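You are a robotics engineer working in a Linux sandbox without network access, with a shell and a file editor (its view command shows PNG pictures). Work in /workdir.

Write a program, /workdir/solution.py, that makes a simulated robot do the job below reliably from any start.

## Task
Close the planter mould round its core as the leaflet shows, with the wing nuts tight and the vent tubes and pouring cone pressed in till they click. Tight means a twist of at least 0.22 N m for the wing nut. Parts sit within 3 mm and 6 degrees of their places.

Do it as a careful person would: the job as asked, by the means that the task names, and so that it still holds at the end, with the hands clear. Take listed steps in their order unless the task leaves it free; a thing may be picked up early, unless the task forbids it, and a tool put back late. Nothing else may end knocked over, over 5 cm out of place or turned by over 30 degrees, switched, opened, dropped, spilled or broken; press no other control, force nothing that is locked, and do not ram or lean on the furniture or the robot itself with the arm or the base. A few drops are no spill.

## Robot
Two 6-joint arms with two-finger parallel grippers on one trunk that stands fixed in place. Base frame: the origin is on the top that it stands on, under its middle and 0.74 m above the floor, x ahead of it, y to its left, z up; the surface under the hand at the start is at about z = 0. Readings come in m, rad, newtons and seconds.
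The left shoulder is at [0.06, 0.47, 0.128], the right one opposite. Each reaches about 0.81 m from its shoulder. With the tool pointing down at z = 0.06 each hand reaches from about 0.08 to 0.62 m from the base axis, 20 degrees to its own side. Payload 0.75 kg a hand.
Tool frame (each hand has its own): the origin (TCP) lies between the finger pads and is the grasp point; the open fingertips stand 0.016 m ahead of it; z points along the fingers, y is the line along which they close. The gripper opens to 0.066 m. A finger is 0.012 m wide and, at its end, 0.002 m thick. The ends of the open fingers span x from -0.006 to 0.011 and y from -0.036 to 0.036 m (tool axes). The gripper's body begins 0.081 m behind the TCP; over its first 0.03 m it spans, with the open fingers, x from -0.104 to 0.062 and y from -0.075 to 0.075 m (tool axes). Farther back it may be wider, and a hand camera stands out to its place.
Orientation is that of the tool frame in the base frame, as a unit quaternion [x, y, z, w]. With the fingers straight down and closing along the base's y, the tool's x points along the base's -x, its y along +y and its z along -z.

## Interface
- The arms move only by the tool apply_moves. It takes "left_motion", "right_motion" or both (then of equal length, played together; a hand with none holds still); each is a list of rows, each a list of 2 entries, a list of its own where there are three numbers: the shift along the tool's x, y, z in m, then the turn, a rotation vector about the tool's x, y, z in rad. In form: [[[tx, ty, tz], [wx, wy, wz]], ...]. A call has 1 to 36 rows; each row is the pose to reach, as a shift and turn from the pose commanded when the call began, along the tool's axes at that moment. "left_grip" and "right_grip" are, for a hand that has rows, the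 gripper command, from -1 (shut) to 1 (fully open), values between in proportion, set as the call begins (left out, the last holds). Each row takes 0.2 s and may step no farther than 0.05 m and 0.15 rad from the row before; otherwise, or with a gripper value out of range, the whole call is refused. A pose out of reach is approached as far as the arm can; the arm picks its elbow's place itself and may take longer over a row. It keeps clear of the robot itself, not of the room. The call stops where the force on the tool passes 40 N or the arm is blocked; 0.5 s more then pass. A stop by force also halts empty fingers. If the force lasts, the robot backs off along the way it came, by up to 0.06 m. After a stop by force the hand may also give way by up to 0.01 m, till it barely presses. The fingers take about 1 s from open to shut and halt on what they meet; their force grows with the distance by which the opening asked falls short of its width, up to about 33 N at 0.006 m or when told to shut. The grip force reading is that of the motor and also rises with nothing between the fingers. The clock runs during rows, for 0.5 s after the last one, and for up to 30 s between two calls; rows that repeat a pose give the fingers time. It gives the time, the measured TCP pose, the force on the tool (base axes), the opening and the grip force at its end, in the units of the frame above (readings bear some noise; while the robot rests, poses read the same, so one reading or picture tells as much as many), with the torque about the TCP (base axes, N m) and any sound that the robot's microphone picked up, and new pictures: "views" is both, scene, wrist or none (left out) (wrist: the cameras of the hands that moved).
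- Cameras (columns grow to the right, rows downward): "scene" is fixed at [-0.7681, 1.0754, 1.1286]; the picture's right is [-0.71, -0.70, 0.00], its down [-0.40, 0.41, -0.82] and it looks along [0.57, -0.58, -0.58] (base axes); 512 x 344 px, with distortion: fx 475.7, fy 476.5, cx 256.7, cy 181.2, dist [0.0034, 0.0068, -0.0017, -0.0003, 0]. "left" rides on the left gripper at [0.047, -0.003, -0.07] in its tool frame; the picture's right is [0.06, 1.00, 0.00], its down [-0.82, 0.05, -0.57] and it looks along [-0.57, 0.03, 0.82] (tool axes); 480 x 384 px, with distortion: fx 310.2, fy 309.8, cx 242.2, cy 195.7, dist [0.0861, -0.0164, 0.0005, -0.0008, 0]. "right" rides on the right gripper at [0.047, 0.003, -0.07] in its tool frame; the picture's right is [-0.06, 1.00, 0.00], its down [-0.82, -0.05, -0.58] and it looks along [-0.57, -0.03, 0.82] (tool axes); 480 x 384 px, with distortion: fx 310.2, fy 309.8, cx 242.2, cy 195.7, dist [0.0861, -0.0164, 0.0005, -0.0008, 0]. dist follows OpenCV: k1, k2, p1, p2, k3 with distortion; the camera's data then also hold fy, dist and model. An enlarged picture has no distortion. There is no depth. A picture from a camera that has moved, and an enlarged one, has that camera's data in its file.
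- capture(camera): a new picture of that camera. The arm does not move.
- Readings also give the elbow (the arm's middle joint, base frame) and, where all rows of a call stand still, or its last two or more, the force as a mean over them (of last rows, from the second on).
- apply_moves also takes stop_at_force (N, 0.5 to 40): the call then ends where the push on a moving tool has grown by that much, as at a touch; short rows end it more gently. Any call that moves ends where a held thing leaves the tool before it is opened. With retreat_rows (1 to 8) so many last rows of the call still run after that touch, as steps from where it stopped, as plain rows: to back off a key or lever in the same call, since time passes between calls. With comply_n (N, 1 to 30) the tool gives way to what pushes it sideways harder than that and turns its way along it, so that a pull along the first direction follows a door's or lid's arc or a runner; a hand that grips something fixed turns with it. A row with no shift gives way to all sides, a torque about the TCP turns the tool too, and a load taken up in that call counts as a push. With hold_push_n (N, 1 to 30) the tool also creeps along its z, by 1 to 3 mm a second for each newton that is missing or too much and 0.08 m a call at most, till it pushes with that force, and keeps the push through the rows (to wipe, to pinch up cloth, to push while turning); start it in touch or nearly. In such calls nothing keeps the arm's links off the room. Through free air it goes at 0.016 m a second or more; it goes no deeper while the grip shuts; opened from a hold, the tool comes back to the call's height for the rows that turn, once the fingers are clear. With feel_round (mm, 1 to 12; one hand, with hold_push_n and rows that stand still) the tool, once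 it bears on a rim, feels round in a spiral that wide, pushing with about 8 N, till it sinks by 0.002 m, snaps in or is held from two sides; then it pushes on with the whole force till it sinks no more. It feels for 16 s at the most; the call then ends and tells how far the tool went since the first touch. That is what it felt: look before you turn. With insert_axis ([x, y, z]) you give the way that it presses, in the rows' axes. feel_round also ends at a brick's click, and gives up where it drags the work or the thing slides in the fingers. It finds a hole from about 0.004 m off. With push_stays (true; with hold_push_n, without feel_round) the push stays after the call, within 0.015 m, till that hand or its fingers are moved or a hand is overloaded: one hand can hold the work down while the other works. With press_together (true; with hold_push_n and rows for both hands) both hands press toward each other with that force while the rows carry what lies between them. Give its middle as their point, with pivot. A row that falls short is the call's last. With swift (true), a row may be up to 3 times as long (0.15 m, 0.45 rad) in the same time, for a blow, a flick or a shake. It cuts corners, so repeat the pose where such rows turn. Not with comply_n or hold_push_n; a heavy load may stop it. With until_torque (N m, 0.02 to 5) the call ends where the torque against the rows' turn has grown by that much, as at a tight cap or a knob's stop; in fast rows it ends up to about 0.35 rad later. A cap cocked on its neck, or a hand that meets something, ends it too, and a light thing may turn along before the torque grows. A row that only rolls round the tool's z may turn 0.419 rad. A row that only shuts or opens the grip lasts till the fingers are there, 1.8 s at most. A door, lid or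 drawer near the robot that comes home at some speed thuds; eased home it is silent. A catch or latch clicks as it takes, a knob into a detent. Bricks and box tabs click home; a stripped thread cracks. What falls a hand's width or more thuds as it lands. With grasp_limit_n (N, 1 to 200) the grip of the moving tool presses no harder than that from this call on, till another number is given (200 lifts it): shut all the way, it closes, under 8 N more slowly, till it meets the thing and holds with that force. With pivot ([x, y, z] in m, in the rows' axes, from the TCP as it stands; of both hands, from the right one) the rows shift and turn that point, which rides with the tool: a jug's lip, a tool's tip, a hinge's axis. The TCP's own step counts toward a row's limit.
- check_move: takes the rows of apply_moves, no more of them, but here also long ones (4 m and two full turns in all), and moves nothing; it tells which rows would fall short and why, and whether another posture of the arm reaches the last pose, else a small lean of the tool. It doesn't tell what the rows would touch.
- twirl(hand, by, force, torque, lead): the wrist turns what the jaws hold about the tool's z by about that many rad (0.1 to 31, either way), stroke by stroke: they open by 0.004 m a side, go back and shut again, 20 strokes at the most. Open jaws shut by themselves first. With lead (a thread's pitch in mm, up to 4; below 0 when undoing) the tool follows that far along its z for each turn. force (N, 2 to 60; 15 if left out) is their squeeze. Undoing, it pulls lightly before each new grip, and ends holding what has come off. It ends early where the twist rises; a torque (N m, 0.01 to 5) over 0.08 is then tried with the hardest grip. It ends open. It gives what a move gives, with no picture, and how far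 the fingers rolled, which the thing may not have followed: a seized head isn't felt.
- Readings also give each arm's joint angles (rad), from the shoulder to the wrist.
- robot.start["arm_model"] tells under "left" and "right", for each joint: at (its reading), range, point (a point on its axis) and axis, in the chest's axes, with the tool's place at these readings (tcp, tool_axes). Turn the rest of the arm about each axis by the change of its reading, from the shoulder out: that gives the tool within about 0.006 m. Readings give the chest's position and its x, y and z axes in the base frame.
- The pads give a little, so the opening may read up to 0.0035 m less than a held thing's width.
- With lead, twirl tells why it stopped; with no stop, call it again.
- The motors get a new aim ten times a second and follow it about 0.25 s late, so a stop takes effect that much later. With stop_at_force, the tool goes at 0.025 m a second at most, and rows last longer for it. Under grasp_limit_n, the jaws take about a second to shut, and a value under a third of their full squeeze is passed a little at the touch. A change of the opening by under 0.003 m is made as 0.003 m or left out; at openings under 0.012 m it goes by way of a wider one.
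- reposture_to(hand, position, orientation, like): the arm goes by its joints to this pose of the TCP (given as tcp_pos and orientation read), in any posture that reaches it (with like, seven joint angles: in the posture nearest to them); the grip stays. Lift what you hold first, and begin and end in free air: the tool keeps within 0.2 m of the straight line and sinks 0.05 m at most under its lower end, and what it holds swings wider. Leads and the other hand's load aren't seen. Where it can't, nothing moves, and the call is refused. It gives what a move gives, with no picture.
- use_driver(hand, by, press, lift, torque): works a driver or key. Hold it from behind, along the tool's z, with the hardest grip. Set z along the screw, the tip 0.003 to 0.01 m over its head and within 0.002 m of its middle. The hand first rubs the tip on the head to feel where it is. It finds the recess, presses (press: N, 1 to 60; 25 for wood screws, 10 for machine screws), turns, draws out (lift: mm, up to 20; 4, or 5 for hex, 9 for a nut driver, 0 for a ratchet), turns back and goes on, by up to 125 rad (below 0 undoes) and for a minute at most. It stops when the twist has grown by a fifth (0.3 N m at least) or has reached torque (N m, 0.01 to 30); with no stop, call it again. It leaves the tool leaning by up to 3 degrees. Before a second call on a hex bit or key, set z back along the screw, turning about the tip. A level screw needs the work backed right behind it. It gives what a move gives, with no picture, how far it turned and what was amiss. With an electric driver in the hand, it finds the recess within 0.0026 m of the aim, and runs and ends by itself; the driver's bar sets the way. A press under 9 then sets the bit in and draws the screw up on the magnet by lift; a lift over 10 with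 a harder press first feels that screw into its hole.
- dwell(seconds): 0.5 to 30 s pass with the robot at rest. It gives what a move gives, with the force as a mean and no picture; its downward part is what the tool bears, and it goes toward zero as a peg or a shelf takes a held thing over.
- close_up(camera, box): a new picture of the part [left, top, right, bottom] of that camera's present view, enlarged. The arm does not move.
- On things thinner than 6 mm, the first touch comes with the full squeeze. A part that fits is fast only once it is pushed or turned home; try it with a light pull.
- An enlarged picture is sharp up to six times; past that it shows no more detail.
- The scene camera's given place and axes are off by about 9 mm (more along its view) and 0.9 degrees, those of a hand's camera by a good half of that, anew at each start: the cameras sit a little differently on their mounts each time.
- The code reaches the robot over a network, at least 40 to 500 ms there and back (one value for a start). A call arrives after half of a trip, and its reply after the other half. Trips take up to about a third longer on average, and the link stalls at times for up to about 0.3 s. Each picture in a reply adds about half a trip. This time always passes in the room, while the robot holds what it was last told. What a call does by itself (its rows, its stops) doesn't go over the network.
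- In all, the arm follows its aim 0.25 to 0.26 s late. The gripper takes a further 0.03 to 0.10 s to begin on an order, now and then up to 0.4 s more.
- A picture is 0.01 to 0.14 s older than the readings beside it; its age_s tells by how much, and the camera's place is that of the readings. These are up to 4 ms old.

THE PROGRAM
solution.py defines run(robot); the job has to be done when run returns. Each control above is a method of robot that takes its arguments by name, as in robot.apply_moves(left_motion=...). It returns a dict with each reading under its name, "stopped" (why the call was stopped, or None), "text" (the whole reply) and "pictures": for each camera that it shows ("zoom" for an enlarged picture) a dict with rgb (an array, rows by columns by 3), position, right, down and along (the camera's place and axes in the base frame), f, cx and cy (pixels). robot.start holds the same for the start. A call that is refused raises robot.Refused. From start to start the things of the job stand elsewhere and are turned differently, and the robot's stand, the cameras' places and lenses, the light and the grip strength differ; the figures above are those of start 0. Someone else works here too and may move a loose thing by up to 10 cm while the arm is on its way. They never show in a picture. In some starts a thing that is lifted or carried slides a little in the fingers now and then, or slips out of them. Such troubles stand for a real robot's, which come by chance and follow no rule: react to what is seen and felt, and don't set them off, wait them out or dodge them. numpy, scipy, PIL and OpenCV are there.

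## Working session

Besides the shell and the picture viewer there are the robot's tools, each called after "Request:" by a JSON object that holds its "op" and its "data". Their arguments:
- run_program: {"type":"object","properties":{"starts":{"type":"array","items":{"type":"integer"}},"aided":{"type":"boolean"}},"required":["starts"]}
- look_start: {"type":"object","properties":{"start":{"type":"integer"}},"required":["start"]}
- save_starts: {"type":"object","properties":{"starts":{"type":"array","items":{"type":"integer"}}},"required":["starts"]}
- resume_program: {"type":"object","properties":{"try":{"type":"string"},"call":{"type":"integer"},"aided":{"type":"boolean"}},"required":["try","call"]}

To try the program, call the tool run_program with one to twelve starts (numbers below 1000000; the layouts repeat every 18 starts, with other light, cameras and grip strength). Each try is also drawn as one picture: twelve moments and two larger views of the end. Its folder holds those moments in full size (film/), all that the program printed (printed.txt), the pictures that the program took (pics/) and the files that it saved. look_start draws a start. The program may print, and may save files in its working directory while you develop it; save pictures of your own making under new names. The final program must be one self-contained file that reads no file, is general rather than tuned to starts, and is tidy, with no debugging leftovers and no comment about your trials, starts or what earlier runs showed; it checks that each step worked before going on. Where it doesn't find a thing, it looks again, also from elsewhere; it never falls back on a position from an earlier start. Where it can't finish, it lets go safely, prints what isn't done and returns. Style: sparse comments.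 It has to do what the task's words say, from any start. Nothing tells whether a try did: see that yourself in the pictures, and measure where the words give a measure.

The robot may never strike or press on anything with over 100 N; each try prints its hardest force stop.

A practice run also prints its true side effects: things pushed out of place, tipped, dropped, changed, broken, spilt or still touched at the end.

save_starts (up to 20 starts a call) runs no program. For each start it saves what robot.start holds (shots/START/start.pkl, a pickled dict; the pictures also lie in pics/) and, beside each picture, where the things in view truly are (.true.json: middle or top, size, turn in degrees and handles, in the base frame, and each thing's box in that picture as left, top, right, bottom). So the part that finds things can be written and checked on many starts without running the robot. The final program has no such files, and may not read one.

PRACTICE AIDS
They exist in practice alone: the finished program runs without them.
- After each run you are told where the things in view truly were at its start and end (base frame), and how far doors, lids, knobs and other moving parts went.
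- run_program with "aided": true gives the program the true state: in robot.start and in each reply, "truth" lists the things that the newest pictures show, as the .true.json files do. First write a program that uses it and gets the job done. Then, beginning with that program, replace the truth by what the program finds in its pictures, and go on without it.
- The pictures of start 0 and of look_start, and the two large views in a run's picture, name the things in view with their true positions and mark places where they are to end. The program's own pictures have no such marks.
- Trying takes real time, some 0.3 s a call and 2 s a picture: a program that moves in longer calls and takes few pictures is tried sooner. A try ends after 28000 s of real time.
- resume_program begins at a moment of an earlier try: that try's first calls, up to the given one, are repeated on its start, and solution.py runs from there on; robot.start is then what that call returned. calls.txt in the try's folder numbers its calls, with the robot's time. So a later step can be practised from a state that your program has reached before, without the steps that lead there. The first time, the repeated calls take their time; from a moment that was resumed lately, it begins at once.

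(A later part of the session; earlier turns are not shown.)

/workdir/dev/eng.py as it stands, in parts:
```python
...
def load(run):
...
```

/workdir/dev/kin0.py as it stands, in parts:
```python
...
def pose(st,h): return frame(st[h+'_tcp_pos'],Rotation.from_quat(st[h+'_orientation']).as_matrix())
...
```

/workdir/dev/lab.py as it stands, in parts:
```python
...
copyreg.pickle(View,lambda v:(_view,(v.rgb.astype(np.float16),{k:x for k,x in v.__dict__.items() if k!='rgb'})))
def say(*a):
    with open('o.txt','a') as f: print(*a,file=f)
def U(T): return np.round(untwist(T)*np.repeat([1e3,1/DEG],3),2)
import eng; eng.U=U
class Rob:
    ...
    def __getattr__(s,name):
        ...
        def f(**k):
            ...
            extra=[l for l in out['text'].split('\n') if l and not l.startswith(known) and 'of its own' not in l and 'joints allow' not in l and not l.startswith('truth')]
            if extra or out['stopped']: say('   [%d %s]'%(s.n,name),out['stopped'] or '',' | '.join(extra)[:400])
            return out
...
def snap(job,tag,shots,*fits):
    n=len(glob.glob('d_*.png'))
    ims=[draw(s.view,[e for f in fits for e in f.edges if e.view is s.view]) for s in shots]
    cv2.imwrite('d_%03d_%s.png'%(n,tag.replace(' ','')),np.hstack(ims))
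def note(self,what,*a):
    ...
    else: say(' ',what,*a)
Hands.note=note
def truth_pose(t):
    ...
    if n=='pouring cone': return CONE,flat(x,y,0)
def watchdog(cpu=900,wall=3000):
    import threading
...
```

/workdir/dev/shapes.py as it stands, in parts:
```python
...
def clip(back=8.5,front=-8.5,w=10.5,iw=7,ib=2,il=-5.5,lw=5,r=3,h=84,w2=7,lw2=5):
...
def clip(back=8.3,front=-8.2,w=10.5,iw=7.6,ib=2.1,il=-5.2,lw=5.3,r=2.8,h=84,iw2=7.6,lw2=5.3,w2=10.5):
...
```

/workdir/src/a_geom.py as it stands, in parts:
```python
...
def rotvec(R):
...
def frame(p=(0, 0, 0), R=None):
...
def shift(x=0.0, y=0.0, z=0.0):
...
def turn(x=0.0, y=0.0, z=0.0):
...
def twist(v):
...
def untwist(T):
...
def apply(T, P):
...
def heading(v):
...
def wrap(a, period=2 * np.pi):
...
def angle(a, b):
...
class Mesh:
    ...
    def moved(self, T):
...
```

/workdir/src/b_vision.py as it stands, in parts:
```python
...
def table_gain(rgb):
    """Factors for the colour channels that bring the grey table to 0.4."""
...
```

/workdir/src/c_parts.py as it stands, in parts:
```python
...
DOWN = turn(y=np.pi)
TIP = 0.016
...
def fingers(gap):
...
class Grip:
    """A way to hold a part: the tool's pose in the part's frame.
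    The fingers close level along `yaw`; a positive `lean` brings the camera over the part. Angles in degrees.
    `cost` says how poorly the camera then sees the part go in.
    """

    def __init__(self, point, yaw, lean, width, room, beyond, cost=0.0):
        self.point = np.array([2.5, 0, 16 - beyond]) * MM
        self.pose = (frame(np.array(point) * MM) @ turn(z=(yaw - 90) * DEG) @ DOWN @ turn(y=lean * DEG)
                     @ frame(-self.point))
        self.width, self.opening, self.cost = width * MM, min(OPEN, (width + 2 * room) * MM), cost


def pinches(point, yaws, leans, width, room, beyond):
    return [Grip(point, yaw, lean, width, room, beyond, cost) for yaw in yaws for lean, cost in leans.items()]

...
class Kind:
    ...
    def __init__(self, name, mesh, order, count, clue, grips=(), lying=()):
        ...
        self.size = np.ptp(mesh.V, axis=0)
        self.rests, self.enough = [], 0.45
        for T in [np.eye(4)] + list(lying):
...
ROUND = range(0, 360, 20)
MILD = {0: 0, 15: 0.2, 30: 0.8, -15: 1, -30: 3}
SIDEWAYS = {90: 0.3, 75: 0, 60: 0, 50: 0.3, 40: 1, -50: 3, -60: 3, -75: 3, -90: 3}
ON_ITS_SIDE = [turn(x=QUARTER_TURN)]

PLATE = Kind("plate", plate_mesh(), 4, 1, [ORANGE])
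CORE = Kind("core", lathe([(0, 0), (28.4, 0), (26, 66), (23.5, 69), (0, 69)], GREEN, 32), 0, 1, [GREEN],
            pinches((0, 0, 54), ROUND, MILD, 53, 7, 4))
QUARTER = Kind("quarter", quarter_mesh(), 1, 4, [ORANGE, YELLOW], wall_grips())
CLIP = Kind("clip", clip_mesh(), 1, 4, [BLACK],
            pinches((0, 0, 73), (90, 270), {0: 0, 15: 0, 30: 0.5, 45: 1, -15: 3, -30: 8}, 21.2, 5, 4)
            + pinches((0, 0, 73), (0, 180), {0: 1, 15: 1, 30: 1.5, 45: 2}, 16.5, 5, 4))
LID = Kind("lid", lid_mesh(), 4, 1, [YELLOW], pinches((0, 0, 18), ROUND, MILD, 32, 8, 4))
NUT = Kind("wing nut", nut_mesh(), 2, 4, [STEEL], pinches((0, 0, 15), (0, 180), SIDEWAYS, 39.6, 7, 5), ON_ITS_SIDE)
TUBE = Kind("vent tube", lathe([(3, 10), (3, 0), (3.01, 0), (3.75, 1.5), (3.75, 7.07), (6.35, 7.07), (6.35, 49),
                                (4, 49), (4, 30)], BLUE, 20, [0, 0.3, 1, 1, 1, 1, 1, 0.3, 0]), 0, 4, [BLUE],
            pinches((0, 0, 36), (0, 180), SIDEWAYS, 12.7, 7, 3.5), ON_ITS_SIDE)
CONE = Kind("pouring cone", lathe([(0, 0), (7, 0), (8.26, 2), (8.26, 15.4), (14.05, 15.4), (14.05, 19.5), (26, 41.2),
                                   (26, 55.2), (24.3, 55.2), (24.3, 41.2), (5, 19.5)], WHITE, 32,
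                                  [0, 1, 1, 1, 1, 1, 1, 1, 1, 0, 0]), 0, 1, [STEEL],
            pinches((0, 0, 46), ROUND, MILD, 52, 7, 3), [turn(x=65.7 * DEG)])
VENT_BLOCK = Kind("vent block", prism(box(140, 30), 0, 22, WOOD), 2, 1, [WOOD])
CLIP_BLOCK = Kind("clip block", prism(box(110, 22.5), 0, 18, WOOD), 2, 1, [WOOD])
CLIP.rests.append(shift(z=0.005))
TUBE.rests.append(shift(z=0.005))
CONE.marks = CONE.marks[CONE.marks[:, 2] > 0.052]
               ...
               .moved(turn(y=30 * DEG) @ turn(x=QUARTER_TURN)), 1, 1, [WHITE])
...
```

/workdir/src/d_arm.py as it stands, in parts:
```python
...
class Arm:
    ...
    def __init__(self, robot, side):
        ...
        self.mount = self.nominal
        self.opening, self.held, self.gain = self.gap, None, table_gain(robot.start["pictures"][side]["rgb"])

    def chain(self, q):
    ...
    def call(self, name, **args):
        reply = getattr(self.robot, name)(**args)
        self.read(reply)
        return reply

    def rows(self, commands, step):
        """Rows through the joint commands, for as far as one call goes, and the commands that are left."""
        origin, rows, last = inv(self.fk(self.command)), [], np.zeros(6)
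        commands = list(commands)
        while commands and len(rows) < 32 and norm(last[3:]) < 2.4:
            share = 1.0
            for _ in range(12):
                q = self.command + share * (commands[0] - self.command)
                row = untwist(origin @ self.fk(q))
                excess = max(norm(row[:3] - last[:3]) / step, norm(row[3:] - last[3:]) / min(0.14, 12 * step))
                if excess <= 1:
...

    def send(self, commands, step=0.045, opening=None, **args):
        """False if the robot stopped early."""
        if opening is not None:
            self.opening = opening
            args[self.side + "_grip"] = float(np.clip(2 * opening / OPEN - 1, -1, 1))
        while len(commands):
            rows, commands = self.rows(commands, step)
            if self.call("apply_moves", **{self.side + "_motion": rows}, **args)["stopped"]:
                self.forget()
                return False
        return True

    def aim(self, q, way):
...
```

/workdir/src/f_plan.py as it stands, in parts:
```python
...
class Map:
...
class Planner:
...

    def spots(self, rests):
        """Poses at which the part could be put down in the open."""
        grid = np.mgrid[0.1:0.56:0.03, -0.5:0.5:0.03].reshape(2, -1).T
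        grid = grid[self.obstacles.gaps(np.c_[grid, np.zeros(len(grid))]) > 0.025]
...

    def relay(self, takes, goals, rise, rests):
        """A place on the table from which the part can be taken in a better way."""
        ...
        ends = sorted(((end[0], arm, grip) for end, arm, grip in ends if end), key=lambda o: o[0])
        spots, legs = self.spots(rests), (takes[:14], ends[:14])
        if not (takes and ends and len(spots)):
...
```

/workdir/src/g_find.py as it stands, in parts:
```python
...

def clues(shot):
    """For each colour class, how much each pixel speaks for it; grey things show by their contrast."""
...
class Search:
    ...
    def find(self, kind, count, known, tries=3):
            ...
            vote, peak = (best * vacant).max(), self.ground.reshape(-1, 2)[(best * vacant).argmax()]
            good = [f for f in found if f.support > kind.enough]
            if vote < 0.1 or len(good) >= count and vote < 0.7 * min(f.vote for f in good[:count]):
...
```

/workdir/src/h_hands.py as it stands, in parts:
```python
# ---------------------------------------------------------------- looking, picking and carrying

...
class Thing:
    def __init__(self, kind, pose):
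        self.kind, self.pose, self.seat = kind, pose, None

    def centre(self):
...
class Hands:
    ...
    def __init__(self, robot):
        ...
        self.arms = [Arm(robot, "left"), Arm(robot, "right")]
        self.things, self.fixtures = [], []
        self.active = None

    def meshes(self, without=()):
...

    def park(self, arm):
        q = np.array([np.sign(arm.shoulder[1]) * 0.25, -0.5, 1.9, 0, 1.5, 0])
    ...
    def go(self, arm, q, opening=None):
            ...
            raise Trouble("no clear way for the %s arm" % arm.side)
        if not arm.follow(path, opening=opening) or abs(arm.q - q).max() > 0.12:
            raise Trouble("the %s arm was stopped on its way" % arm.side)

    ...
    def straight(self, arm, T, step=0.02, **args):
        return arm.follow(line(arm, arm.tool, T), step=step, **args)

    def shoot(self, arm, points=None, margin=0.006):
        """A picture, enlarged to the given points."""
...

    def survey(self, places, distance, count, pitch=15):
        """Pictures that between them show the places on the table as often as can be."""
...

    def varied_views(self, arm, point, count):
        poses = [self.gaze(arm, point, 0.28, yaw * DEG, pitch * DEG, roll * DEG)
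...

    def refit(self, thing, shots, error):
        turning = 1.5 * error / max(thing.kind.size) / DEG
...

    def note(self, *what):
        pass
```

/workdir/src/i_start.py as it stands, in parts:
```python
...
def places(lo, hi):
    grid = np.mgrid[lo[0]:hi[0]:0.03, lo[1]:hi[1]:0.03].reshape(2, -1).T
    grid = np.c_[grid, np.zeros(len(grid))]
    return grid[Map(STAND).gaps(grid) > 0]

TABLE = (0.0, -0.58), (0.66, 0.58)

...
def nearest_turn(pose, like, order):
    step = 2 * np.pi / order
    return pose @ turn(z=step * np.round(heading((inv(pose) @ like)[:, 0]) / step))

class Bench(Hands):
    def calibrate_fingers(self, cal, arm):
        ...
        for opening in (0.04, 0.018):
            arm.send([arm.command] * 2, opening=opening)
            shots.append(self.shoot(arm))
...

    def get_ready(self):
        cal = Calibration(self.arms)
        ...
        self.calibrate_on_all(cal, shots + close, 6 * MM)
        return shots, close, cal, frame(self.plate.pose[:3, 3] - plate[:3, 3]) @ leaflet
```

View /workdir/tmp/m.png

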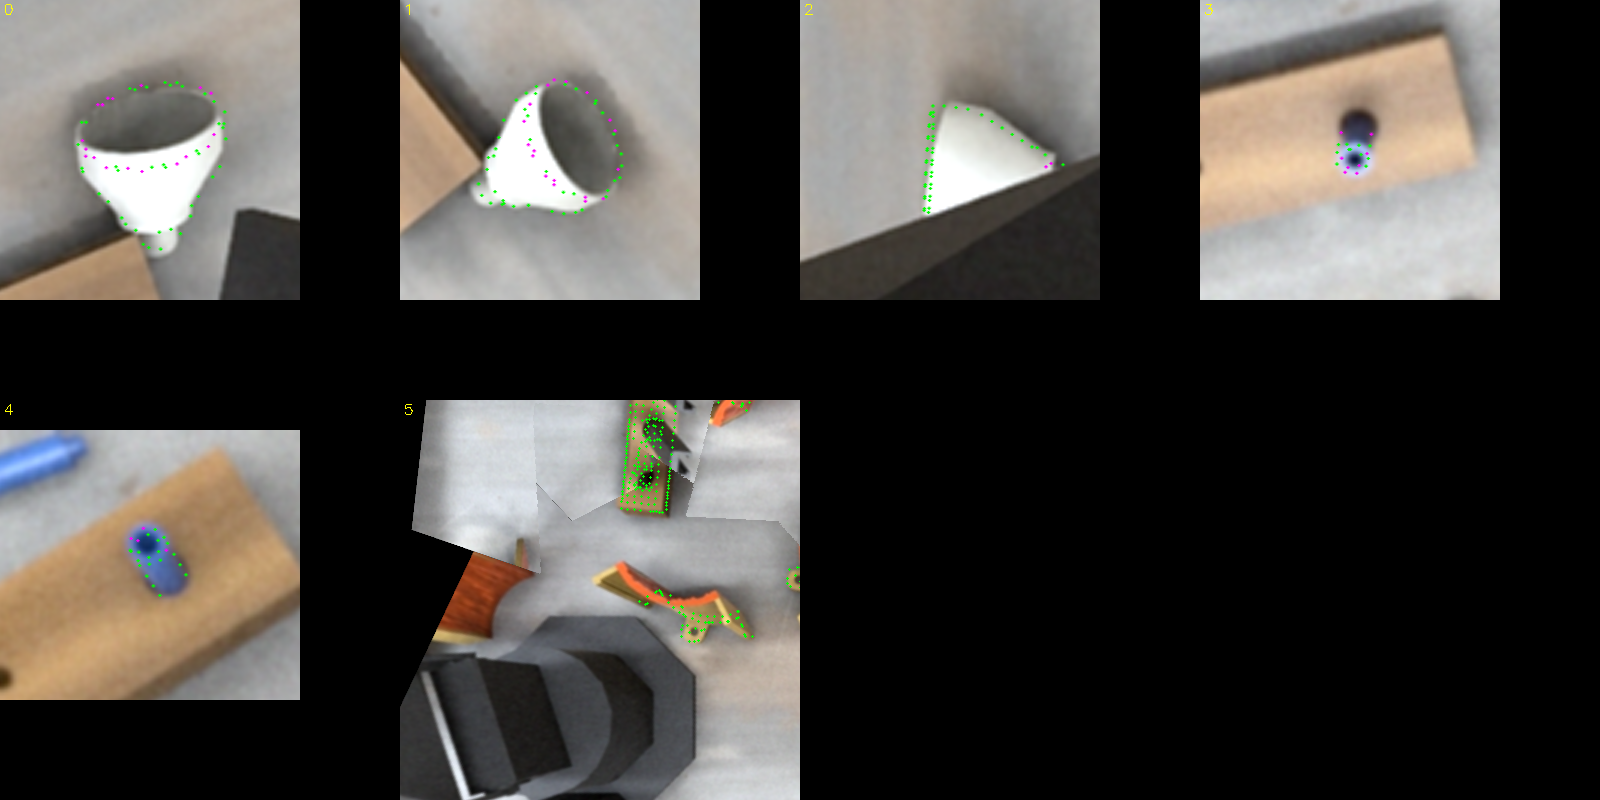

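```bash
cd /workdir; python3 - <<'E'
def sub(f,a,b,n=1):
    s=open(f).read(); assert a in s,(f,a); open(f,'w').write(s.replace(a,b,n))
f='src/c_parts.py'
sub(f,"TUBE.rests.append(shift(z=0.005))","TUBE.rests.append(shift(z=0.009))")
sub(f,'''    `cost` says how poorly the camera then sees the part go in.
    """

    def __init__(self, point, yaw, lean, width, room, beyond, cost=0.0):
        self.point = np.array([2.5, 0, 16 - beyond]) * MM
        self.pose = (frame(np.array(point) * MM) @ turn(z=(yaw - 90) * DEG) @ DOWN @ turn(y=lean * DEG)
                     @ frame(-self.point))
''','''    `cost` says how poorly the camera then sees the part go in; `rest` is how the part lies meanwhile.
    """

    def __init__(self, point, yaw, lean, width, room, beyond, cost, rest=np.eye(4)):
        self.point = np.array([2.5, 0, 16 - beyond]) * MM
        self.pose = (frame(np.array(point) * MM) @ inv(rest) @ turn(z=(yaw - 90) * DEG) @ DOWN @ turn(y=lean * DEG)
                     @ frame(-self.point))
''')
sub(f,'''def pinches(point, yaws, leans, width, room, beyond):
    return [Grip(point, yaw, lean, width, room, beyond, cost) for yaw''','''def pinches(point, yaws, leans, width, room, beyond, *rest):
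    return [Grip(point, yaw, lean, width, room, beyond, cost, *rest) for yaw''')
sub(f,'''            pinches((0, 0, 36), (0, 180), SIDEWAYS, 12.7, 7, 3.5), ON_ITS_SIDE)''','''            pinches((0, 0, 36), (0, 180), SIDEWAYS, 12.7, 7, 3.5) + pinches((0, 0, 40), ROUND, MILD, 12.7, 7, 3.5)
            + pinches((0, 0, 24.5), (90, 270), RELAY_ONLY, 49, 6, 3.5, *ON_ITS_SIDE), ON_ITS_SIDE)''')
sub(f,"ON_ITS_SIDE = [","RELAY_ONLY = dict.fromkeys(range(-45, 46, 15), np.inf)\nON_ITS_SIDE = [")
sub(f,"pinches((0, 0, 46), ROUND, MILD, 52, 7, 3),","pinches((0, 0, 46), ROUND, MILD, 52, 7, 3) + pinches((0, 0, 48), (0, 180), STEEP, 52, 7, 4),\n           ")
sub(f,"RELAY_ONLY = ","STEEP = {45: 1.5, 60: 2, -45: 5, -60: 6}\nRELAY_ONLY = ")
sub(f,"self.rests, self.enough = [], 0.45","self.rests = []")
s=open('src/g_find.py').read().replace("kind.enough","ENOUGH").replace("def clues(shot)","ENOUGH = 0.45       # share of a thing's edges that a picture has to bear out\n\n\ndef clues(shot)"); open('src/g_find.py','w').write(s)
f='src/d_arm.py'
sub(f,"""        self.opening, self.held, self.gain = self.gap, None, table_gain(robot.start["pictures"][side]["rgb"])
""","""        self.gain = table_gain(robot.start["pictures"][side]["rgb"])
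        self.held = self.grip = self.grasp = self.hold = None
        self.snaps = 0
""")
sub(f,"""        self.read(reply)
        return reply
""","""        self.read(reply)
        self.snaps += "snap" in str(reply.get("heard"))
        return reply

    def play(self, rows, opening=None, **args):
        \"\"\"False if the robot stopped early.\"\"\"
        if opening is not None:
            args[self.side + "_grip"] = float(np.clip(2 * opening / OPEN - 1, -1, 1))
        if self.call("apply_moves", **{self.side + "_motion": rows}, **args)["stopped"]:
            self.forget()
            return False
        return True
""")
sub(f,'''    def send(self, commands, step=0.045, opening=None, **args):
        """False if the robot stopped early."""
        if opening is not None:
            self.opening = opening
            args[self.side + "_grip"] = float(np.clip(2 * opening / OPEN - 1, -1, 1))
        while len(commands):
            rows, commands = self.rows(commands, step)
            if self.call("apply_moves", **{self.side + "_motion": rows}, **args)["stopped"]:
                self.forget()
                return False
        return True
''','''    def send(self, commands, step=0.045, **args):
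        while len(commands):
            rows, commands = self.rows(commands, step)
            if not self.play(rows, **args):
                return False
        return True

    def set_fingers(self, opening):
        self.send([self.command] * 2, opening=opening)

    def roll(self, by, step=0.41, wait=0, nudge=(0, 0, 0), **args):
        """Turns the last joint, after waiting for the fingers and shifting the tool by a nudge in base axes."""
        origin, n = self.fk(self.command), int(abs(by) / step) + 1
        offset = (origin[:3, :3].T @ nudge).tolist()
        self.command = self.ik(shift(*nudge) @ origin) + [0, 0, 0, 0, 0, by]
        return self.play([[offset, [0, 0, by * max(k, 0) / n]] for k in range(1 - wait, n + 1)], **args)

    def push(self, force, rows=2, **args):
        """Presses straight down."""
        down = (self.tool[:3, :3].T @ -EZ).tolist()
        self.play([[[0, 0, 0], [0, 0, 0]]] * rows, hold_push_n=force, insert_axis=down, **args)
        self.forget()
''')
f='src/f_plan.py'
sub(f,"0.1:0.56:0.03, -0.5:0.5:0.03","0.1:0.5:0.03, -0.42:0.45:0.03")

s=open('src/h_hands.py').read()
s=s[:s.index("    def refit(self")]+'''    def note(self, *what):
        pass
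'''
s=s.replace('''    def __init__(self, kind, pose):
        self.kind, self.pose, self.seat = kind, pose, None
''','''    """seat: its place in the plate's frame once it has been put there; done: checked, and made fast if need be."""

    def __init__(self, kind, pose):
        self.kind, self.pose, self.seat, self.done = kind, pose, None, False
''').replace("        self.active = None\n","").replace("looking, picking and carrying","moving about and looking")
s=s.replace('''        if not arm.follow(path, opening=opening) or abs(arm.q - q).max() > 0.12:
''','''        arrived = arm.follow(path, opening=opening)
        self.check_hold(arm)
        if not arrived or abs(arm.q - q).max() > 0.12:
''')
s=s.replace('''    def park(self''','''    def check_hold(self, arm):
        if arm.held and arm.gap < arm.grip.width - 0.005:
            thing, arm.held = arm.held, None
            thing.pose = arm.tool @ arm.hold
            self.miss(thing)

    def miss(self, thing):
        self.things.remove(thing)
        self.last_seen[thing.kind] = thing.centre() * [1, 1, 0]
        raise Trouble("a %s went missing" % thing.kind.name)

    def park(self''').replace("self.things, self.fixtures = [], []","self.things, self.fixtures, self.last_seen = [], [], {}")
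s=s.replace('''        return arm.follow(line(arm, arm.tool, T), step=step, **args)
''','''        arm.follow(line(arm, arm.tool, T), step=step, **args)
        self.check_hold(arm)
''')
a=s.index("    def survey("); b=s.index("    def varied_views")
s=s[:a]+'''    def survey(self, places, distance, count, earlier=()):
        """Pictures that, with earlier ones, show the places on the table as often as can be."""
        def shows(camera):
            P = apply(inv(camera), places)
            u, v = abs(P[:, 0] / P[:, 2]), P[:, 1] / P[:, 2]
            return ((u < 0.68) & (abs(v) < 0.53) & ((v < -0.28) | (u < 0.35 + 0.3 * v))) / norm(P, axis=1)

        obstacles, options = self.map(), []
        for arm in self.arms:
            poses = [self.gaze(arm, p, distance, yaw * DEG, lean * DEG) for p in places[::len(places) // 50 + 1]
                     for yaw in range(0, 360, 45) for lean in (0, 15, 35)]
            options += [(arm, q) for q in self.usable(arm, poses, obstacles)]
        worth = np.array([shows(arm.fk(q) @ arm.mount) for arm, q in options])
        want = 0.2 ** sum((shows(shot.camera()) > 0 for shot in earlier), np.zeros(len(places)))
        chosen, shots = [], []
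        for _ in range(count if options else 0):
            k = np.argmax(worth @ want)
            chosen.append(options[k])
            want *= 1 - 0.8 * (worth[k] > 0)
        for arm in self.arms:
            shots += [self.shoot(arm) for _ in self.tour(arm, [q for a, q in chosen if a is arm])]
        return shots

'''+s[b:]
open('src/h_hands.py','w').write(s)

f='src/i_start.py'
sub(f,"grid = np.c_[grid, np.zeros(len(grid))]","grid = np.c_[grid, np.full(len(grid), 0.03)]")
sub(f,"TABLE = (0.0, -0.58), (0.66, 0.58)","TABLE = (0.0, -0.58), (0.66, 0.63)")
sub(f,"arm.send([arm.command] * 2, opening=opening)","arm.set_fingers(opening)")
sub(f,'''    def get_ready(self):''','''    def missing(self, kind):
        return kind.count - sum(t.kind is kind for t in self.things)

    def add_found(self, kind, search, enough=ENOUGH):
        count = self.missing(kind)
        fits = search.find(kind, count, self.meshes() + STAND + self.leaflet, 4) if count else []
        self.note("found", kind, fits)
        self.things += [Thing(kind, fit.pose) for fit in fits[:count] if fit.support > enough]

    def take_stock(self, kinds, shots):
        """Finds all things of these kinds, and takes more pictures for as long as some are missing."""
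        for attempt in range(3):
            if attempt:
                shots += self.survey(places(*TABLE), 0.38, 4, shots)
            search = Search(shots)
            for kind in kinds:
                if kind is CLIP:
                    self.clips_in_sockets(shots)
                self.add_found(kind, search, ENOUGH - 0.05 * attempt)
            if not any(self.missing(kind) for kind in kinds):
                break

    def clips_in_sockets(self, shots):
        for holder in [t for t in self.things if t.kind is CLIP_BLOCK]:
            sockets = apply(holder.pose, np.outer([-78, -26, 26, 78], EX) * MM)[:, :2]
            search = Search(shots, sockets.min(0) - 0.01, sockets.max(0) + 0.01)
            search.within &= norm(search.ground[:, :, None] - sockets, axis=3).min(2) < 0.009
            self.add_found(CLIP, search, 0.3)

    def look_for(self, kind):
        """Looks where a thing was last seen, then all over the table."""
        if kind in self.last_seen:
            centre = self.last_seen.pop(kind)[:2]
            shots = self.survey(places(centre - 0.13, centre + 0.13), 0.32, 3)
            self.add_found(kind, Search(shots, centre - 0.2, centre + 0.2), 0.52)
        if self.missing(kind):
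            self.take_stock([kind], self.survey(places(*TABLE), 0.42, 10))

    def get_ready(self):''')
sub(f,'''        return shots, close, cal, frame(self.plate.pose[:3, 3] - plate[:3, 3]) @ leaflet
''','''        guess = frame(self.plate.pose[:3, 3] - plate[:3, 3]) @ leaflet
        self.leaflet = [(LEAFLET.mesh, shift(x, y) @ guess) for x in (-0.012, 0) for y in (-0.02, 0.02)]
        self.take_stock([LID, QUARTER, CORE], shots)
        for error in (8 * MM, 4 * MM):
            self.calibrate_on_all(cal, shots + close, error)
        self.take_stock([VENT_BLOCK, CLIP_BLOCK, CLIP, TUBE, CONE, NUT], shots)
        self.fixtures = self.leaflet
        self.note("stock", shots)
''')
sub('src/h_hands.py',"self.things, self.fixtures, self.last_seen = [], [], {}","self.things, self.fixtures, self.leaflet = [], [], []\n        self.plate, self.last_seen = None, {}")
E
cat > src/j_carry.py <<'E'
# ---------------------------------------------------------------- picking and carrying

class Porter(Bench):
    def seated(self, kind=None):
        return [t for t in self.things if t.seat is not None and kind in (None, t.kind)]

    def see_mould(self, shot, part):
        """The plate's pose as this picture has it; `part` may hide some of the mould and is not counted to it."""
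        plate, mesh = self.plate, PLATE.mesh
        for thing in self.seated():
            if thing is not part:
                mesh = mesh + thing.kind.mesh.moved(thing.seat)
        for error in (2.5 * MM, 8 * MM):
            spread = np.array([0.6, 0.6, 0.4, 0.12, 0.12, 0.15]) * error / MM
            fit = Fit(mesh, plate.pose, [shot], frame(plate.centre()), spread, error, [(part.kind.mesh, part.pose)], 300)
            self.note("mould", fit, shot)
            if fit.seen < 60:
                return plate.pose
            if fit.support > 0.35:
                break
        else:
            raise Trouble("the mould was not where it had been")
        change = untwist(inv(plate.pose) @ fit.pose) * [1, 1, 0, 0, 0, 1]
        plate.pose = plate.pose @ twist(change * (0.3 if error < 3 * MM else 1))
        for thing in self.seated():
            if thing is not part:
                thing.pose = plate.pose @ thing.seat
        return fit.pose

    def examine(self, arm, thing):
        """Looks at a part on the mould and returns the plate's pose in the same picture."""
        shot, before = self.shoot(arm, thing.points(), 0.035), inv(self.plate.pose) @ thing.pose
        plate = self.see_mould(shot, thing)
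        guess = plate @ before
        around = [(m, plate @ inv(self.plate.pose) @ T) for m, T in self.around(thing)]
        tilt = 1 if thing.kind in (CORE, QUARTER, LID) else 4
        fits = [Fit(thing.kind.mesh, guess, [shot], guess, k * np.array([1, 1, 2.5, tilt, tilt, 5]), k * 2 * MM, around)
                for k in (1, 3)]
        fit = max(fits, key=lambda f: f.support + 0.05 * (f is fits[0]))
        self.note("examine", thing, fits, shot, plate)
        if fit.support < 0.3:
            self.miss(thing)
        thing.pose = fit.pose
        return plate

    def locate(self, arm, thing):
        """Looks closely at a part that is about to be taken, and at what stands next to it."""
        if thing.points()[:, 2].min() > 0.015:
            self.examine(arm, thing)
            return
        kind, shot, centre, around = thing.kind, self.shoot(arm), thing.centre()[:2], self.around(thing)
        search = Search([shot], centre - 0.025, centre + 0.025)
        fits = search.find(kind, 1, around, 1) + [search.fit(kind, thing.pose, shot, around, error, 120)
                                                  for error in (3 * MM, 8 * MM)]
        best = max(fits, key=lambda f: f.support * f.seen ** 0.2)
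        self.note("locate", thing, fits, best, shot)
        if best.support < ENOUGH - 0.05:
            self.miss(thing)
        thing.pose = nearest_turn(search.fit(kind, best.pose, shot, around, 1.5 * MM, 240).pose, thing.pose, kind.order)
        for other in self.things:
            if other.seat is None and other not in (thing, self.plate):
                if norm(other.points() - thing.centre(), axis=1).min() < 0.07:
                    fit = search.fit(other.kind, other.pose, shot, self.around(other), 6 * MM, 120)
                    if fit.support > 0.55 and fit.seen > 50:
                        other.pose = fit.pose

    def grasp(self, thing, arm, grip):
        """False if the thing turns out to lie otherwise than the grip was chosen for."""
        before = thing.pose
        self.travel(arm, before @ grip.pose @ BACK, grip.opening)
        self.locate(arm, thing)
        planner, T = Planner(self.arms, thing.kind, self.map([thing])), thing.pose @ grip.pose
        if (norm(untwist(inv(before @ grip.pose) @ T) / np.repeat([0.025, 0.25], 3)) > 1
                or planner.on_table(arm, grip, thing.pose) + planner.room_on_table(arm, grip, thing.pose) == np.inf):
            return False
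        above = T @ shift(z=-0.035)
        arm.follow(np.r_[line(arm, arm.tool, above), line(arm, above, T)], step=0.015)
        if norm(arm.error(T)[:3]) > 0.007:
            raise Trouble("the fingers did not get round a %s" % thing.kind.name)
        arm.settle(T, grip.point, 1.5 * MM, 2 * MM, 1.5 * DEG, 3)
        arm.grasp = arm.hold = inv(grip.pose @ twist(untwist(inv(T) @ arm.tool) * [1, 0, 1, 0, 1, 0]))
        self.note("at", U(inv(T) @ arm.tool))
        arm.set_fingers(0)
        self.note("gap", arm.gap, arm.squeeze)
        if not -0.0045 < arm.gap - grip.width < 0.002:
            arm.set_fingers(grip.opening)
            raise Trouble("the fingers did not close on a %s" % thing.kind.name)
        arm.held, arm.grip = thing, grip
        return True

    def in_hand(self, arm, shot):
        """Updates how the part sits in the fingers. It is trusted to sit as it was taken unless it shows otherwise."""
        thing, tool = arm.held, shot.tool()
        firm, slid = (Fit(thing.kind.mesh, tool @ arm.grasp, [shot], tool, spread, error, self.around(thing))
                      for spread, error in (((1, 0.6, 1, 1, 1.5, 1), 2 * MM), ((6, 1, 6, 3, 12, 3), 6 * MM)))
        self.note("held", arm, firm, slid, shot)
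        if slid.support > firm.support + 0.1:
            arm.grasp, firm = inv(tool) @ slid.pose, slid
        arm.hold, thing.pose = inv(tool) @ firm.pose, firm.pose

    def let_go(self, arm, pose):
        thing, arm.held = arm.held, None
        thing.pose = pose
        arm.set_fingers(arm.grip.opening)
        self.straight(arm, arm.tool @ BACK)

    def set_down(self, arm, pose):
        self.travel(arm, shift(z=0.015) @ pose @ inv(arm.hold))
        arm.held.pose = arm.tool @ arm.hold
        self.in_hand(arm, self.shoot(arm, arm.held.points(), 0.02))
        T = pose @ inv(arm.hold)
        self.straight(arm, shift(z=0.004) @ T, 0.008)
        self.straight(arm, shift(z=-0.002) @ T, 0.004, touching=True)
        self.let_go(arm, pose)

    def plan(self, kind, goals, rise, may_relay):
        """The part to take next, the arm and grip for it, and the goal or else a spot on the table to bring it to."""
        options = []
        for thing in self.things:
            if thing.kind is kind and thing.seat is None:
                planner = Planner(self.arms, kind, self.map([thing]))
                takes = planner.takes(thing.pose)
                options.append((planner.direct(takes, thing.pose, goals, rise) or (np.inf,), thing, planner, takes))
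        options.sort(key=lambda o: (o[0][0], o[3][0][0] if o[3] else np.inf))
        self.note("plans", [round(o[0][0], 1) for o in options], [len(o[3]) for o in options])
        if not options:
            raise Trouble("a %s was not found" % kind.name)
        direct, thing, planner, takes = options[0]
        if direct[0] > (4 if may_relay else 12):
            relay = planner.relay(takes, goals, rise)
            self.note("relay", relay and (round(relay[0], 1), relay[1].side, U(relay[3])))
            if relay and relay[0] + 3 < direct[0]:
                return thing, relay[1], relay[2], None, relay[3]
        if direct[0] == np.inf:
            raise Trouble("no way was found to take a %s" % kind.name)
        return thing, direct[1], direct[2], direct[3], None

    def fetch(self, kind, seats, rise):
        """Picks up a part in a way that suits one of the seats; returns the arm and that seat."""
        relays = 0
        for _ in range(7):
            if self.missing(kind):
                self.look_for(kind)
            plate = self.plate.pose
            thing, arm, grip, goal, spot = self.plan(kind, plate @ np.array(seats), rise, not relays)
            self.note("take", kind.name, arm.side, np.round(thing.centre(), 3), np.round(grip.pose[:3, 2], 2), grip.cost)
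            if self.grasp(thing, arm, grip):
                self.straight(arm, shift(z=0.03 if thing.points()[:, 2].min() < 0.015 else rise) @ arm.tool)
                if spot is None:
                    return arm, inv(plate) @ goal
                self.set_down(arm, spot)
                relays += 1
        raise Trouble("a %s could not be picked up" % kind.name)

    def put_aside(self, arm):
        thing = arm.held
        planner = Planner(self.arms, thing.kind, self.map())
        spots = planner.spots()
        costs = planner.on_table(arm, arm.grip, spots) + norm(spots[:, :2, 3] - arm.tool[:2, 3], axis=1)
        best = cheapest(zip(costs, spots), lambda spot: planner.room_on_table(arm, arm.grip, spot))
        if not best:
            raise Trouble("there is no room to put a %s down" % thing.kind.name)
        self.set_down(arm, best[1])

    def recover(self):
        """Gets the hands up and empty."""
        for arm in self.arms:
            try:
                self.check_hold(arm)
                if self.map().clearance(arm, arm.q[None], self.outline(arm))[0] < 0.02:
                    self.straight(arm, shift(z=0.05) @ arm.tool if arm.held else arm.tool @ BACK)
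                if arm.held:
                    self.put_aside(arm)
            except Trouble as trouble:
                self.note("trouble in recover", trouble)
E
cat > src/k_build.py <<'E'
# ---------------------------------------------------------------- building the mould

LID_TOP = 0.116
TIGHT = 0.4         # N m over the twist that is read while the nut runs free


def seats(radius, z, first=0, yaws=(0,)):
    return [turn(z=(first + 90 * k) * DEG) @ shift(radius * MM, 0, z * MM) @ turn(z=yaw * DEG)
            for k in range(4) for yaw in yaws]


SEATS = {CORE: seats(0, 23.5, 0, (0, 30, 60)), QUARTER: seats(0, 18, 45), CLIP: seats(82.3, 18), LID: seats(0, 108.1),
         NUT: seats(94, 116, 45, ROUND), TUBE: seats(43, 108.93, 0, ROUND), CONE: seats(0, 122.6, 0, (0, 30, 60))}


class Job(Porter):
    def sight(self, arm, place):
        """Looks at the held part and at where it goes; returns the plate's pose in that picture."""
        thing = arm.held
        self.check_hold(arm)
        thing.pose = arm.tool @ arm.hold
        shot = self.shoot(arm, np.r_[thing.points(), apply(self.plate.pose @ place, thing.kind.points)], 0.03)
        self.in_hand(arm, shot)
        return self.see_mould(shot, thing)

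    def line_up(self, arm, place, point=(0, 0, 0), level=0.7 * MM):
        """Brings the held part to a place in the plate's frame, with the most care for one of its points."""
        for again in (False, True):
            plate = self.sight(arm, place)
            T, P = plate @ place @ inv(arm.hold), apply(arm.hold, point)
            error = arm.error(T, P)
            self.note("off", np.round(error[:3] / MM, 1), np.round(error[3:] / DEG, 1))
            if arm.ease(arm.ik(T)) < -0.03:
                raise Trouble("the %s sits too crookedly in the fingers" % arm.held.kind.name)
            if again and norm(error[:2]) < 1.3 * level and abs(error[2]) < 0.003:
                break
            if norm(error[:3]) > 0.004:
                self.straight(arm, T, 0.01)
            arm.settle(T, P, level, 2 * MM, 0.6 * DEG, 5)
        return plate

    def height(self, arm, pose):
        """How far the held part is above a pose."""
        self.check_hold(arm)
        self.note("height", np.round(-arm.error(pose @ inv(arm.hold))[:3] / MM, 1), arm.force)
        return (arm.tool @ arm.hold)[2, 3] - pose[2, 3]

    def sink(self, arm, start, end, step=0.005):
        arm.follow(line(arm, start @ inv(arm.hold), end @ inv(arm.hold)), step=step, touching=True)
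        return self.height(arm, end)

    def enter(self, arm, place, depth, point=(0, 0, 0), level=0.7 * MM, feel=None):
        """Lines the part up at a place and gets it down by `depth` at least, by feel if need be."""
        for attempt in range(4):
            plate = self.line_up(arm, place, point, level)
            end = plate @ place @ shift(z=-depth)
            if feel:
                arm.push(feel[0], feel_round=feel[1] + attempt)
                short = self.height(arm, end)
            else:
                short = self.sink(arm, plate @ place, end @ shift(z=-0.004)) - 0.004
                if short > 0 and attempt:
                    arm.push(8, feel_round=5)
                    short = self.height(arm, end)
            if short < 0:
                return plate
            self.straight(arm, shift(z=depth - short + 0.002) @ arm.tool, 0.01)
        raise Trouble("the %s did not go in" % arm.held.kind.name)

    def hover(self, arm, place):
        self.travel(arm, self.plate.pose @ place @ shift(z=0.01) @ inv(arm.hold))

    def over_pins(self, arm, seat):
        top = seat @ shift(z=0.022)
        self.hover(arm, top)
        plate = self.enter(arm, top, 0.012)
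        self.sink(arm, plate @ seat @ shift(z=0.006), plate @ seat @ shift(z=-0.003))

    def lower_quarter(self, arm, seat):
        top, foot = seat @ shift(0.002, 0, 0.095), (0.065, 0, 0)
        self.hover(arm, top)
        plate = self.enter(arm, top, 0.014, foot, 1 * MM)
        if self.sink(arm, plate @ top @ shift(z=-0.02), plate @ seat @ shift(0.001, 0, 0.02), 0.015) > 0.008:
            raise Trouble("a quarter stuck on its way down")
        self.enter(arm, seat @ shift(0.0005, 0, 0.017), 0.015, foot, 1 * MM)

    def lower_clip(self, arm, seat):
        top = seat @ shift(z=0.0933)
        self.hover(arm, top)
        self.enter(arm, top, 0.03, feel=(10, 4))

    def lower_nut(self, arm, seat):
        top = seat @ shift(z=0.014)
        self.hover(arm, top)
        plate = self.line_up(arm, top)
        self.sink(arm, plate @ top, plate @ seat @ shift(z=0.005), 0.003)

    def lower_tube(self, arm, seat):
        top = seat @ shift(z=0.0105)
        self.hover(arm, top)
        self.enter(arm, top, 0.006, feel=(5, 3))

    def lower_cone(self, arm, seat):
        top = seat @ shift(z=0.019)
        self.hover(arm, top)
        self.enter(arm, top, 0.008, feel=(8, 3))
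        self.press(arm, arm.held, (16, 20, 24))

    def check_seat(self, arm, thing):
        """Returns how far the part stands above its seat."""
        off = inv(self.examine(arm, thing) @ thing.seat) @ thing.pose
        middle = thing.kind.centre * [1, 1, 0]
        gap = apply(off, middle) - middle
        leeway = {NUT: 0.012, TUBE: 0.007, CONE: 0.012}.get(thing.kind)
        turned = angle(off[:3, 2], EZ) if leeway or thing.kind is CORE else norm(rotvec(off))
        if norm(gap[:2]) > 0.003 or gap[2] > (leeway or 0.003) or turned > (14 if leeway else 6) * DEG:
            thing.seat = None
            raise Trouble("a %s did not sit right" % thing.kind.name)
        return gap[2]

    def from_above(self, thing, height, opening):
        """The arm and its posture for the fingertips standing upright at a height over the part's seat."""
        tools = self.plate.pose @ thing.seat @ np.array([turn(z=yaw * DEG) @ shift(z=height + TIP) @ DOWN for yaw in ROUND])
        obstacles, options = self.map([thing]), []
        for arm in self.arms:
            q = arm.ik(tools)
            room = obstacles.clearance(arm, q, hand_points(opening))
            ease = np.minimum(arm.ease(q), arm.ease(arm.ik(tools @ BACK)))
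            options += zip(np.minimum(ease, 0.3) + 20 * np.minimum(room, 0.012) - 0.02 * abs(q[:, 5]), [arm] * len(q), q)
        return max(options, key=lambda o: o[0])[1:]

    def press(self, arm, thing, forces):
        for force in forces:
            if arm.snaps == self.snaps[arm]:
                arm.push(force, 5)
                self.note("pressed", force, np.round(arm.tool[:3, 3] / MM, 1), arm.force, arm.gap)

    def click(self, arm, thing):
        """Presses a tube or the cone home: first held between the fingers, then with their tips."""
        kind = thing.kind
        for attempt in range(3):
            if any(a.snaps > self.snaps[a] for a in self.arms):
                break
            pinch = kind is TUBE and not attempt
            height, opening = (0.0365, 0.027) if pinch else (0.053, 0.006) if kind is TUBE else (0.04, 0.016)
            arm, q = self.from_above(thing, height, opening)
            place = inv(self.plate.pose) @ arm.fk(q)
            self.travel(arm, arm.fk(q) @ BACK, OPEN if not pinch else opening)
            self.check_seat(arm, thing)
            T = arm.fk(q) @ shift(-0.0025)
            T[:2, 3] += apply(thing.pose, height * EZ)[:2] - arm.fk(q)[:2, 3]
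            self.straight(arm, T @ shift(z=-0.02), opening=opening)
            self.straight(arm, T, 0.01)
            arm.settle(T, (0, 0, TIP), 1 * MM, 2 * MM, 1.5 * DEG, 4)
            if pinch:
                arm.set_fingers(0)
            self.press(arm, thing, (16, 20) if pinch else (20, 25, 30))
            arm.set_fingers(opening)
            self.straight(arm, arm.tool @ BACK)
            thing.pose = self.plate.pose @ thing.seat
        else:
            if self.check_seat(arm, thing) > 0.0008 and not any(a.snaps > self.snaps[a] for a in self.arms):
                raise Trouble("a %s did not click" % kind.name)
        self.check_seat(arm, thing)

    def strokes(self, arm, T):
        """Turns a wing nut with the fingers as a fork, half a turn at a time, until it is tight."""
        end, free = 1.8, []
        arm.way = np.zeros(6)
        arm.send([arm.aim(np.r_[arm.ik(T)[:5], arm.q[5]], arm.way)])
        for _ in range(17):
            if not arm.roll(end - arm.q[5], wait=4, opening=0.026, until_torque=0.3):
                break
            free.append(arm.torque[2])
            error = arm.error(T)[:3]
            arm.roll(-np.pi - 0.5, wait=2, nudge=0.5 * error * (abs(error) > 0.7 * MM), opening=0.05)
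            self.note("stroke", free[-1], np.round(error / MM, 1))
        else:
            return False
        for _ in range(10):
            self.note("twist", arm.torque[2], arm.q[5], arm.force)
            if arm.torque[2] > np.median(free or 0.15) + TIGHT:
                return True
            arm.roll(0.1)
        return False

    def tighten(self, arm, nut):
        arm, q = self.from_above(nut, 0.011, 0.05)
        place = inv(self.plate.pose) @ arm.fk(q)
        for _ in range(3):
            self.travel(arm, self.plate.pose @ place @ BACK, 0.05)
            self.check_seat(arm, nut)
            T = self.plate.pose @ place
            T[:2, 3] = nut.pose[:2, 3]
            q = arm.ik(T)
            q[5] = wrap(q[5] + heading(T[:, 1]) - heading(nut.pose[:, 0]) - 60 * DEG + 0.3, np.pi) - 0.3
            T = arm.fk(q)
            self.go(arm, arm.ik(T @ shift(z=-0.03)))
            self.straight(arm, T, 0.01)
            arm.settle(T, (0, 0, TIP), 1 * MM, 2 * MM, 1.5 * DEG, 4)
            tight = self.strokes(arm, T)
            wings = heading(arm.tool[:, 1]) - (28 if tight else 60) * DEG
            nut.pose = frame((self.plate.pose @ nut.seat)[:3, 3], rot(wings * EZ))
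            arm.set_fingers(0.05)
            self.straight(arm, arm.tool @ BACK)
            if self.check_seat(arm, nut) < 0.002 and tight:
                nut.seat = nut.seat @ turn(z=heading((inv(self.plate.pose @ nut.seat) @ nut.pose)[:, 0]))
                return
        raise Trouble("a wing nut did not get tight")

    def open_seats(self, kind):
        """The seats still to be filled; the second of four parts goes opposite the first."""
        taken = [apply(t.seat, kind.centre)[:2] for t in self.seated(kind)]
        spots = [(seat, apply(seat, kind.centre)[:2]) for seat in SEATS[kind]]
        if len(taken) == 1 and kind in (QUARTER, NUT):
            return [seat for seat, p in spots if norm(p + taken[0]) < 0.02]
        return [seat for seat, p in spots if all(norm(p - other) > 0.02 for other in taken)]

    def mount(self, kind, rise, lower, secure):
        """Brings one more part to its seat."""
        for _ in range(6):
            try:
                unfinished = [t for t in self.seated(kind) if not t.done]
                if unfinished:
                    thing = unfinished[0]
                    arm, q = self.from_above(thing, kind.size[2] + 0.04, OPEN)
                    self.travel(arm, arm.fk(q), OPEN)
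                else:
                    lift = shift(z=0.025 if kind is CLIP else 0)
                    arm, seat = self.fetch(kind, [s @ lift for s in self.open_seats(kind)], rise)
                    thing, seat = arm.held, seat @ inv(lift)
                    self.snaps = {a: a.snaps for a in self.arms}
                    lower(arm, seat)
                    thing.seat = seat
                    self.let_go(arm, self.plate.pose @ seat @ shift(z={NUT: 0.007, TUBE: 0.002}.get(kind, 0)))
                secure(arm, thing)
                thing.pose, thing.done = self.plate.pose @ thing.seat, True
                return
            except (Trouble, self.robot.Refused) as trouble:
                self.note("TROUBLE", trouble)
                reason = trouble
                self.recover()
        raise Trouble(reason)

    def build(self):
        for kind, rise, lower, secure in ((CORE, 0.04, self.over_pins, self.check_seat),
                                          (QUARTER, 0.12, self.lower_quarter, self.check_seat),
                                          (CLIP, 0.09, self.lower_clip, self.check_seat),
                                          (LID, 0.04, self.over_pins, self.check_seat),
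                                          (NUT, 0.03, self.lower_nut, self.tighten),
                                          (TUBE, 0.03, self.lower_tube, self.click),
                                          (CONE, 0.05, self.lower_cone, self.click)):
            for _ in range(self.undone(kind)):
                self.note("step", kind)
                self.mount(kind, rise, lower, secure)

    def undone(self, kind):
        return kind.count - sum(t.done for t in self.seated(kind))

    def finish(self):
        self.recover()
        for arm in self.arms:
            try:
                if arm.held:
                    self.let_go(arm, arm.tool @ arm.hold)
                self.park(arm)
            except (Trouble, self.robot.Refused) as trouble:
                print("Could not clear the hands: %s." % trouble)


def run(robot):
    job = Job(robot)
    try:
        job.get_ready()
        job.build()
    except (Trouble, robot.Refused) as trouble:
        print("Stopped: %s." % trouble)
    job.finish()
    left = ["%d x %s" % (job.undone(kind), kind.name) for kind in SEATS if job.undone(kind)]
    print("Not done: %s." % ", ".join(left) if left else "The mould is closed.")
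E
python3 - <<'E'
def sub(f,a,b,n=1):
    s=open(f).read(); assert a in s,(f,a); open(f,'w').write(s.replace(a,b,n))
f='src/f_plan.py'
sub(f,'''    def spots(self, rests):
        """Poses at which the part could be put down in the open."""
''','''    def spots(self):
        """Poses at which the part could be put down in the open."""
        rests = {NUT: NUT.rests, TUBE: TUBE.rests[1:2]}.get(self.kind, self.kind.rests[:1])
''')
sub(f,"def relay(self, takes, goals, rise, rests)","def relay(self, takes, goals, rise)")
sub(f,"self.spots(rests)","self.spots()")
sub('src/i_start.py','''    step = 2 * np.pi / order
''','''    """The pose that looks the same and is nearest to another."""
    step = 2 * np.pi / (order or 1000)
''')
sub('src/k_build.py',"            place = inv(self.plate.pose) @ arm.fk(q)\n            self.travel(arm, arm.fk(q) @ BACK","            self.travel(arm, arm.fk(q) @ BACK")
f='dev/lab.py'
s=open(f).read(); a=s.index("def note(self"); b=s.index("Hands.note=note")
s=s[:a]+'''def rel(a,b,c): O=frame(c); return U(inv(a@O)@b@O)
def note(self,what,*a):
    sp=lambda f:'%.2f/%d'%(f.support,f.seen)
    if what=='cal': pass
    elif what=='first': say('  first',a[0].name,'%.2f %.2f'%(a[1].vote,a[1].quality),U(a[1].pose))
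    elif what=='calibrated': say('  misfit %.1f %.1f'%(np.median(a[0].misfit),a[0].misfit.max()),U(self.plate.pose))
    elif what=='found':
        if a[1]: say('  found',a[0].name,'|'.join('%.2f (%.2f,%.2f)'%(f.support,*f.centre[:2]) for f in a[1][:a[0].count+1]))
    elif what=='stock': cv2.imwrite('top.png',top(self,a[0]))
    elif what=='step':
        n=sum(t.done for t in self.things); say('== step',n,a[0].name,'call',self.robot.n,'t=%.0f'%self.robot.time); pickle.dump(self,open('ck_%d.pkl'%n,'wb'))
    elif what=='mould':
        fit,shot=a; say('  mould',sp(fit),U(inv(self.plate.pose)@fit.pose)); snap(self,'m',[shot],fit,*[f for f in getattr(note,'held',[]) if f.edges[0].view is shot.view])
    elif what=='held':
        arm,firm,slid,shot=a; t=shot.tool(); say('  held',sp(firm),U(inv(t)@firm.pose@inv(arm.grasp)),sp(slid),U(inv(t)@slid.pose@inv(arm.grasp))); note.held=[slid if slid.support>firm.support+.1 else firm]
    elif what=='examine':
        thing,fits,shot,plate=a; ref=plate@thing.seat if thing.seat is not None else thing.pose
        say('  examine',*[x for f in fits for x in (sp(f),rel(ref,f.pose,thing.kind.centre*[1,1,0]))]); snap(self,'x',[shot],fits[0])
    elif what=='locate':
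        thing,fits,best,shot=a; say('  locate',[sp(f) for f in fits],U(inv(frame(thing.centre()))@best.pose@inv(thing.pose)@frame(thing.centre()))); snap(self,'l',[shot],best)
    elif what=='go':
        if a[2]<0.008: say('  go',a[0],np.round(a[1],2),'gap %.0f'%(a[2]*1e3),a[3])
    else: say(' ',what,*a)
def top(job,shots):
    G=np.mgrid[.72:-.08:-.001,.66:-.66:-.001].transpose(1,2,0); P=np.dstack([G,np.full(G.shape[:2],.01)]); best=np.full(G.shape[:2],9.); im=np.zeros(G.shape[:2]+(3,),np.float32)
    for sh in shots:
        uv=sh.pixels(P).astype(np.float32); free=cv2.remap(np.float32(1-silhouette(sh,[])),uv,None,cv2.INTER_NEAREST)
        d=np.where(free>0,norm(P[...,:2]-sh.camera()[:2,3],axis=2),9); m=d<best; best[m]=d[m]; im[m]=cv2.remap(sh.view.rgb,uv,None,cv2.INTER_LINEAR)[m]
    im=(np.clip(im*1.4,0,1)*255).astype(np.uint8)[:,:,::-1].copy()
    for t in job.things:
        for p in t.points()[t.points()[:,2]<.02][::2]: cv2.circle(im,(int((.66-p[1])*1e3),int((.72-p[0])*1e3)),1,(0,255,0),-1)
    return im
def resume(robot,path):
    job=pickle.load(open('/workdir/runs/'+path,'rb')); job.robot=Rob(robot,**job.robot)
    for a in job.arms: a.robot=job.robot
    return job
'''+s[b:]
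s=s.replace("cpu=900,wall=3000","cpu=2500,wall=4500").replace("say('   [%d %s]'%(s.n,name)","name=='capture' or say('   [%d %s]'%(s.n,name)")
s=s.replace("cv2.imwrite('d_%03d_%s.png'%(n,tag.replace(' ','')),np.hstack(ims))","cv2.imwrite('d_%04d_%s.jpg'%(job.robot.n,tag.replace(' ','')),np.hstack(ims))").replace("    n=len(glob.glob('d_*.png'))\n","")
s=s.replace("def say(*a):\n    with open('o.txt','a') as f: print(*a,file=f)","def say(*a):\n    with open('o.txt','a') as f: print(' '.join(' '.join(str(x).split()) if isinstance(x,np.ndarray) else str(x) for x in a),file=f)")
s=s.replace("def U(T): return np.round(untwist(T)*np.repeat([1e3,1/DEG],3),2)","def U(T): return np.round(untwist(T)*np.repeat([1e3,1/DEG],3),1)+0.0")
open(f,'w').write(s)
E
cat > dev/full.py <<'E'
import sys; sys.path.insert(0,'/workdir/dev')
from lab import *
@guarded
def run(robot,box):
    job=Job(Rob(robot)); box.append(job)
    try:
        job.get_ready(); job.build()
    except Trouble as t: say('GAVE UP',t)
    job.finish(); say('left',[(k.name,job.undone(k)) for k in SEATS if job.undone(k)])
E
cp dev/full.py solution.py; cd dev; timeout 60 python3 -c "from lab import *; print('ok')"; df -h /workdir | tail -1; du -sh /workdir/runs /workdir/ck
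```

```text
ok
/dev/vda        252G  3.1G   79G   4% /
1.6G	/workdir/runs
29M	/workdir/ck
```

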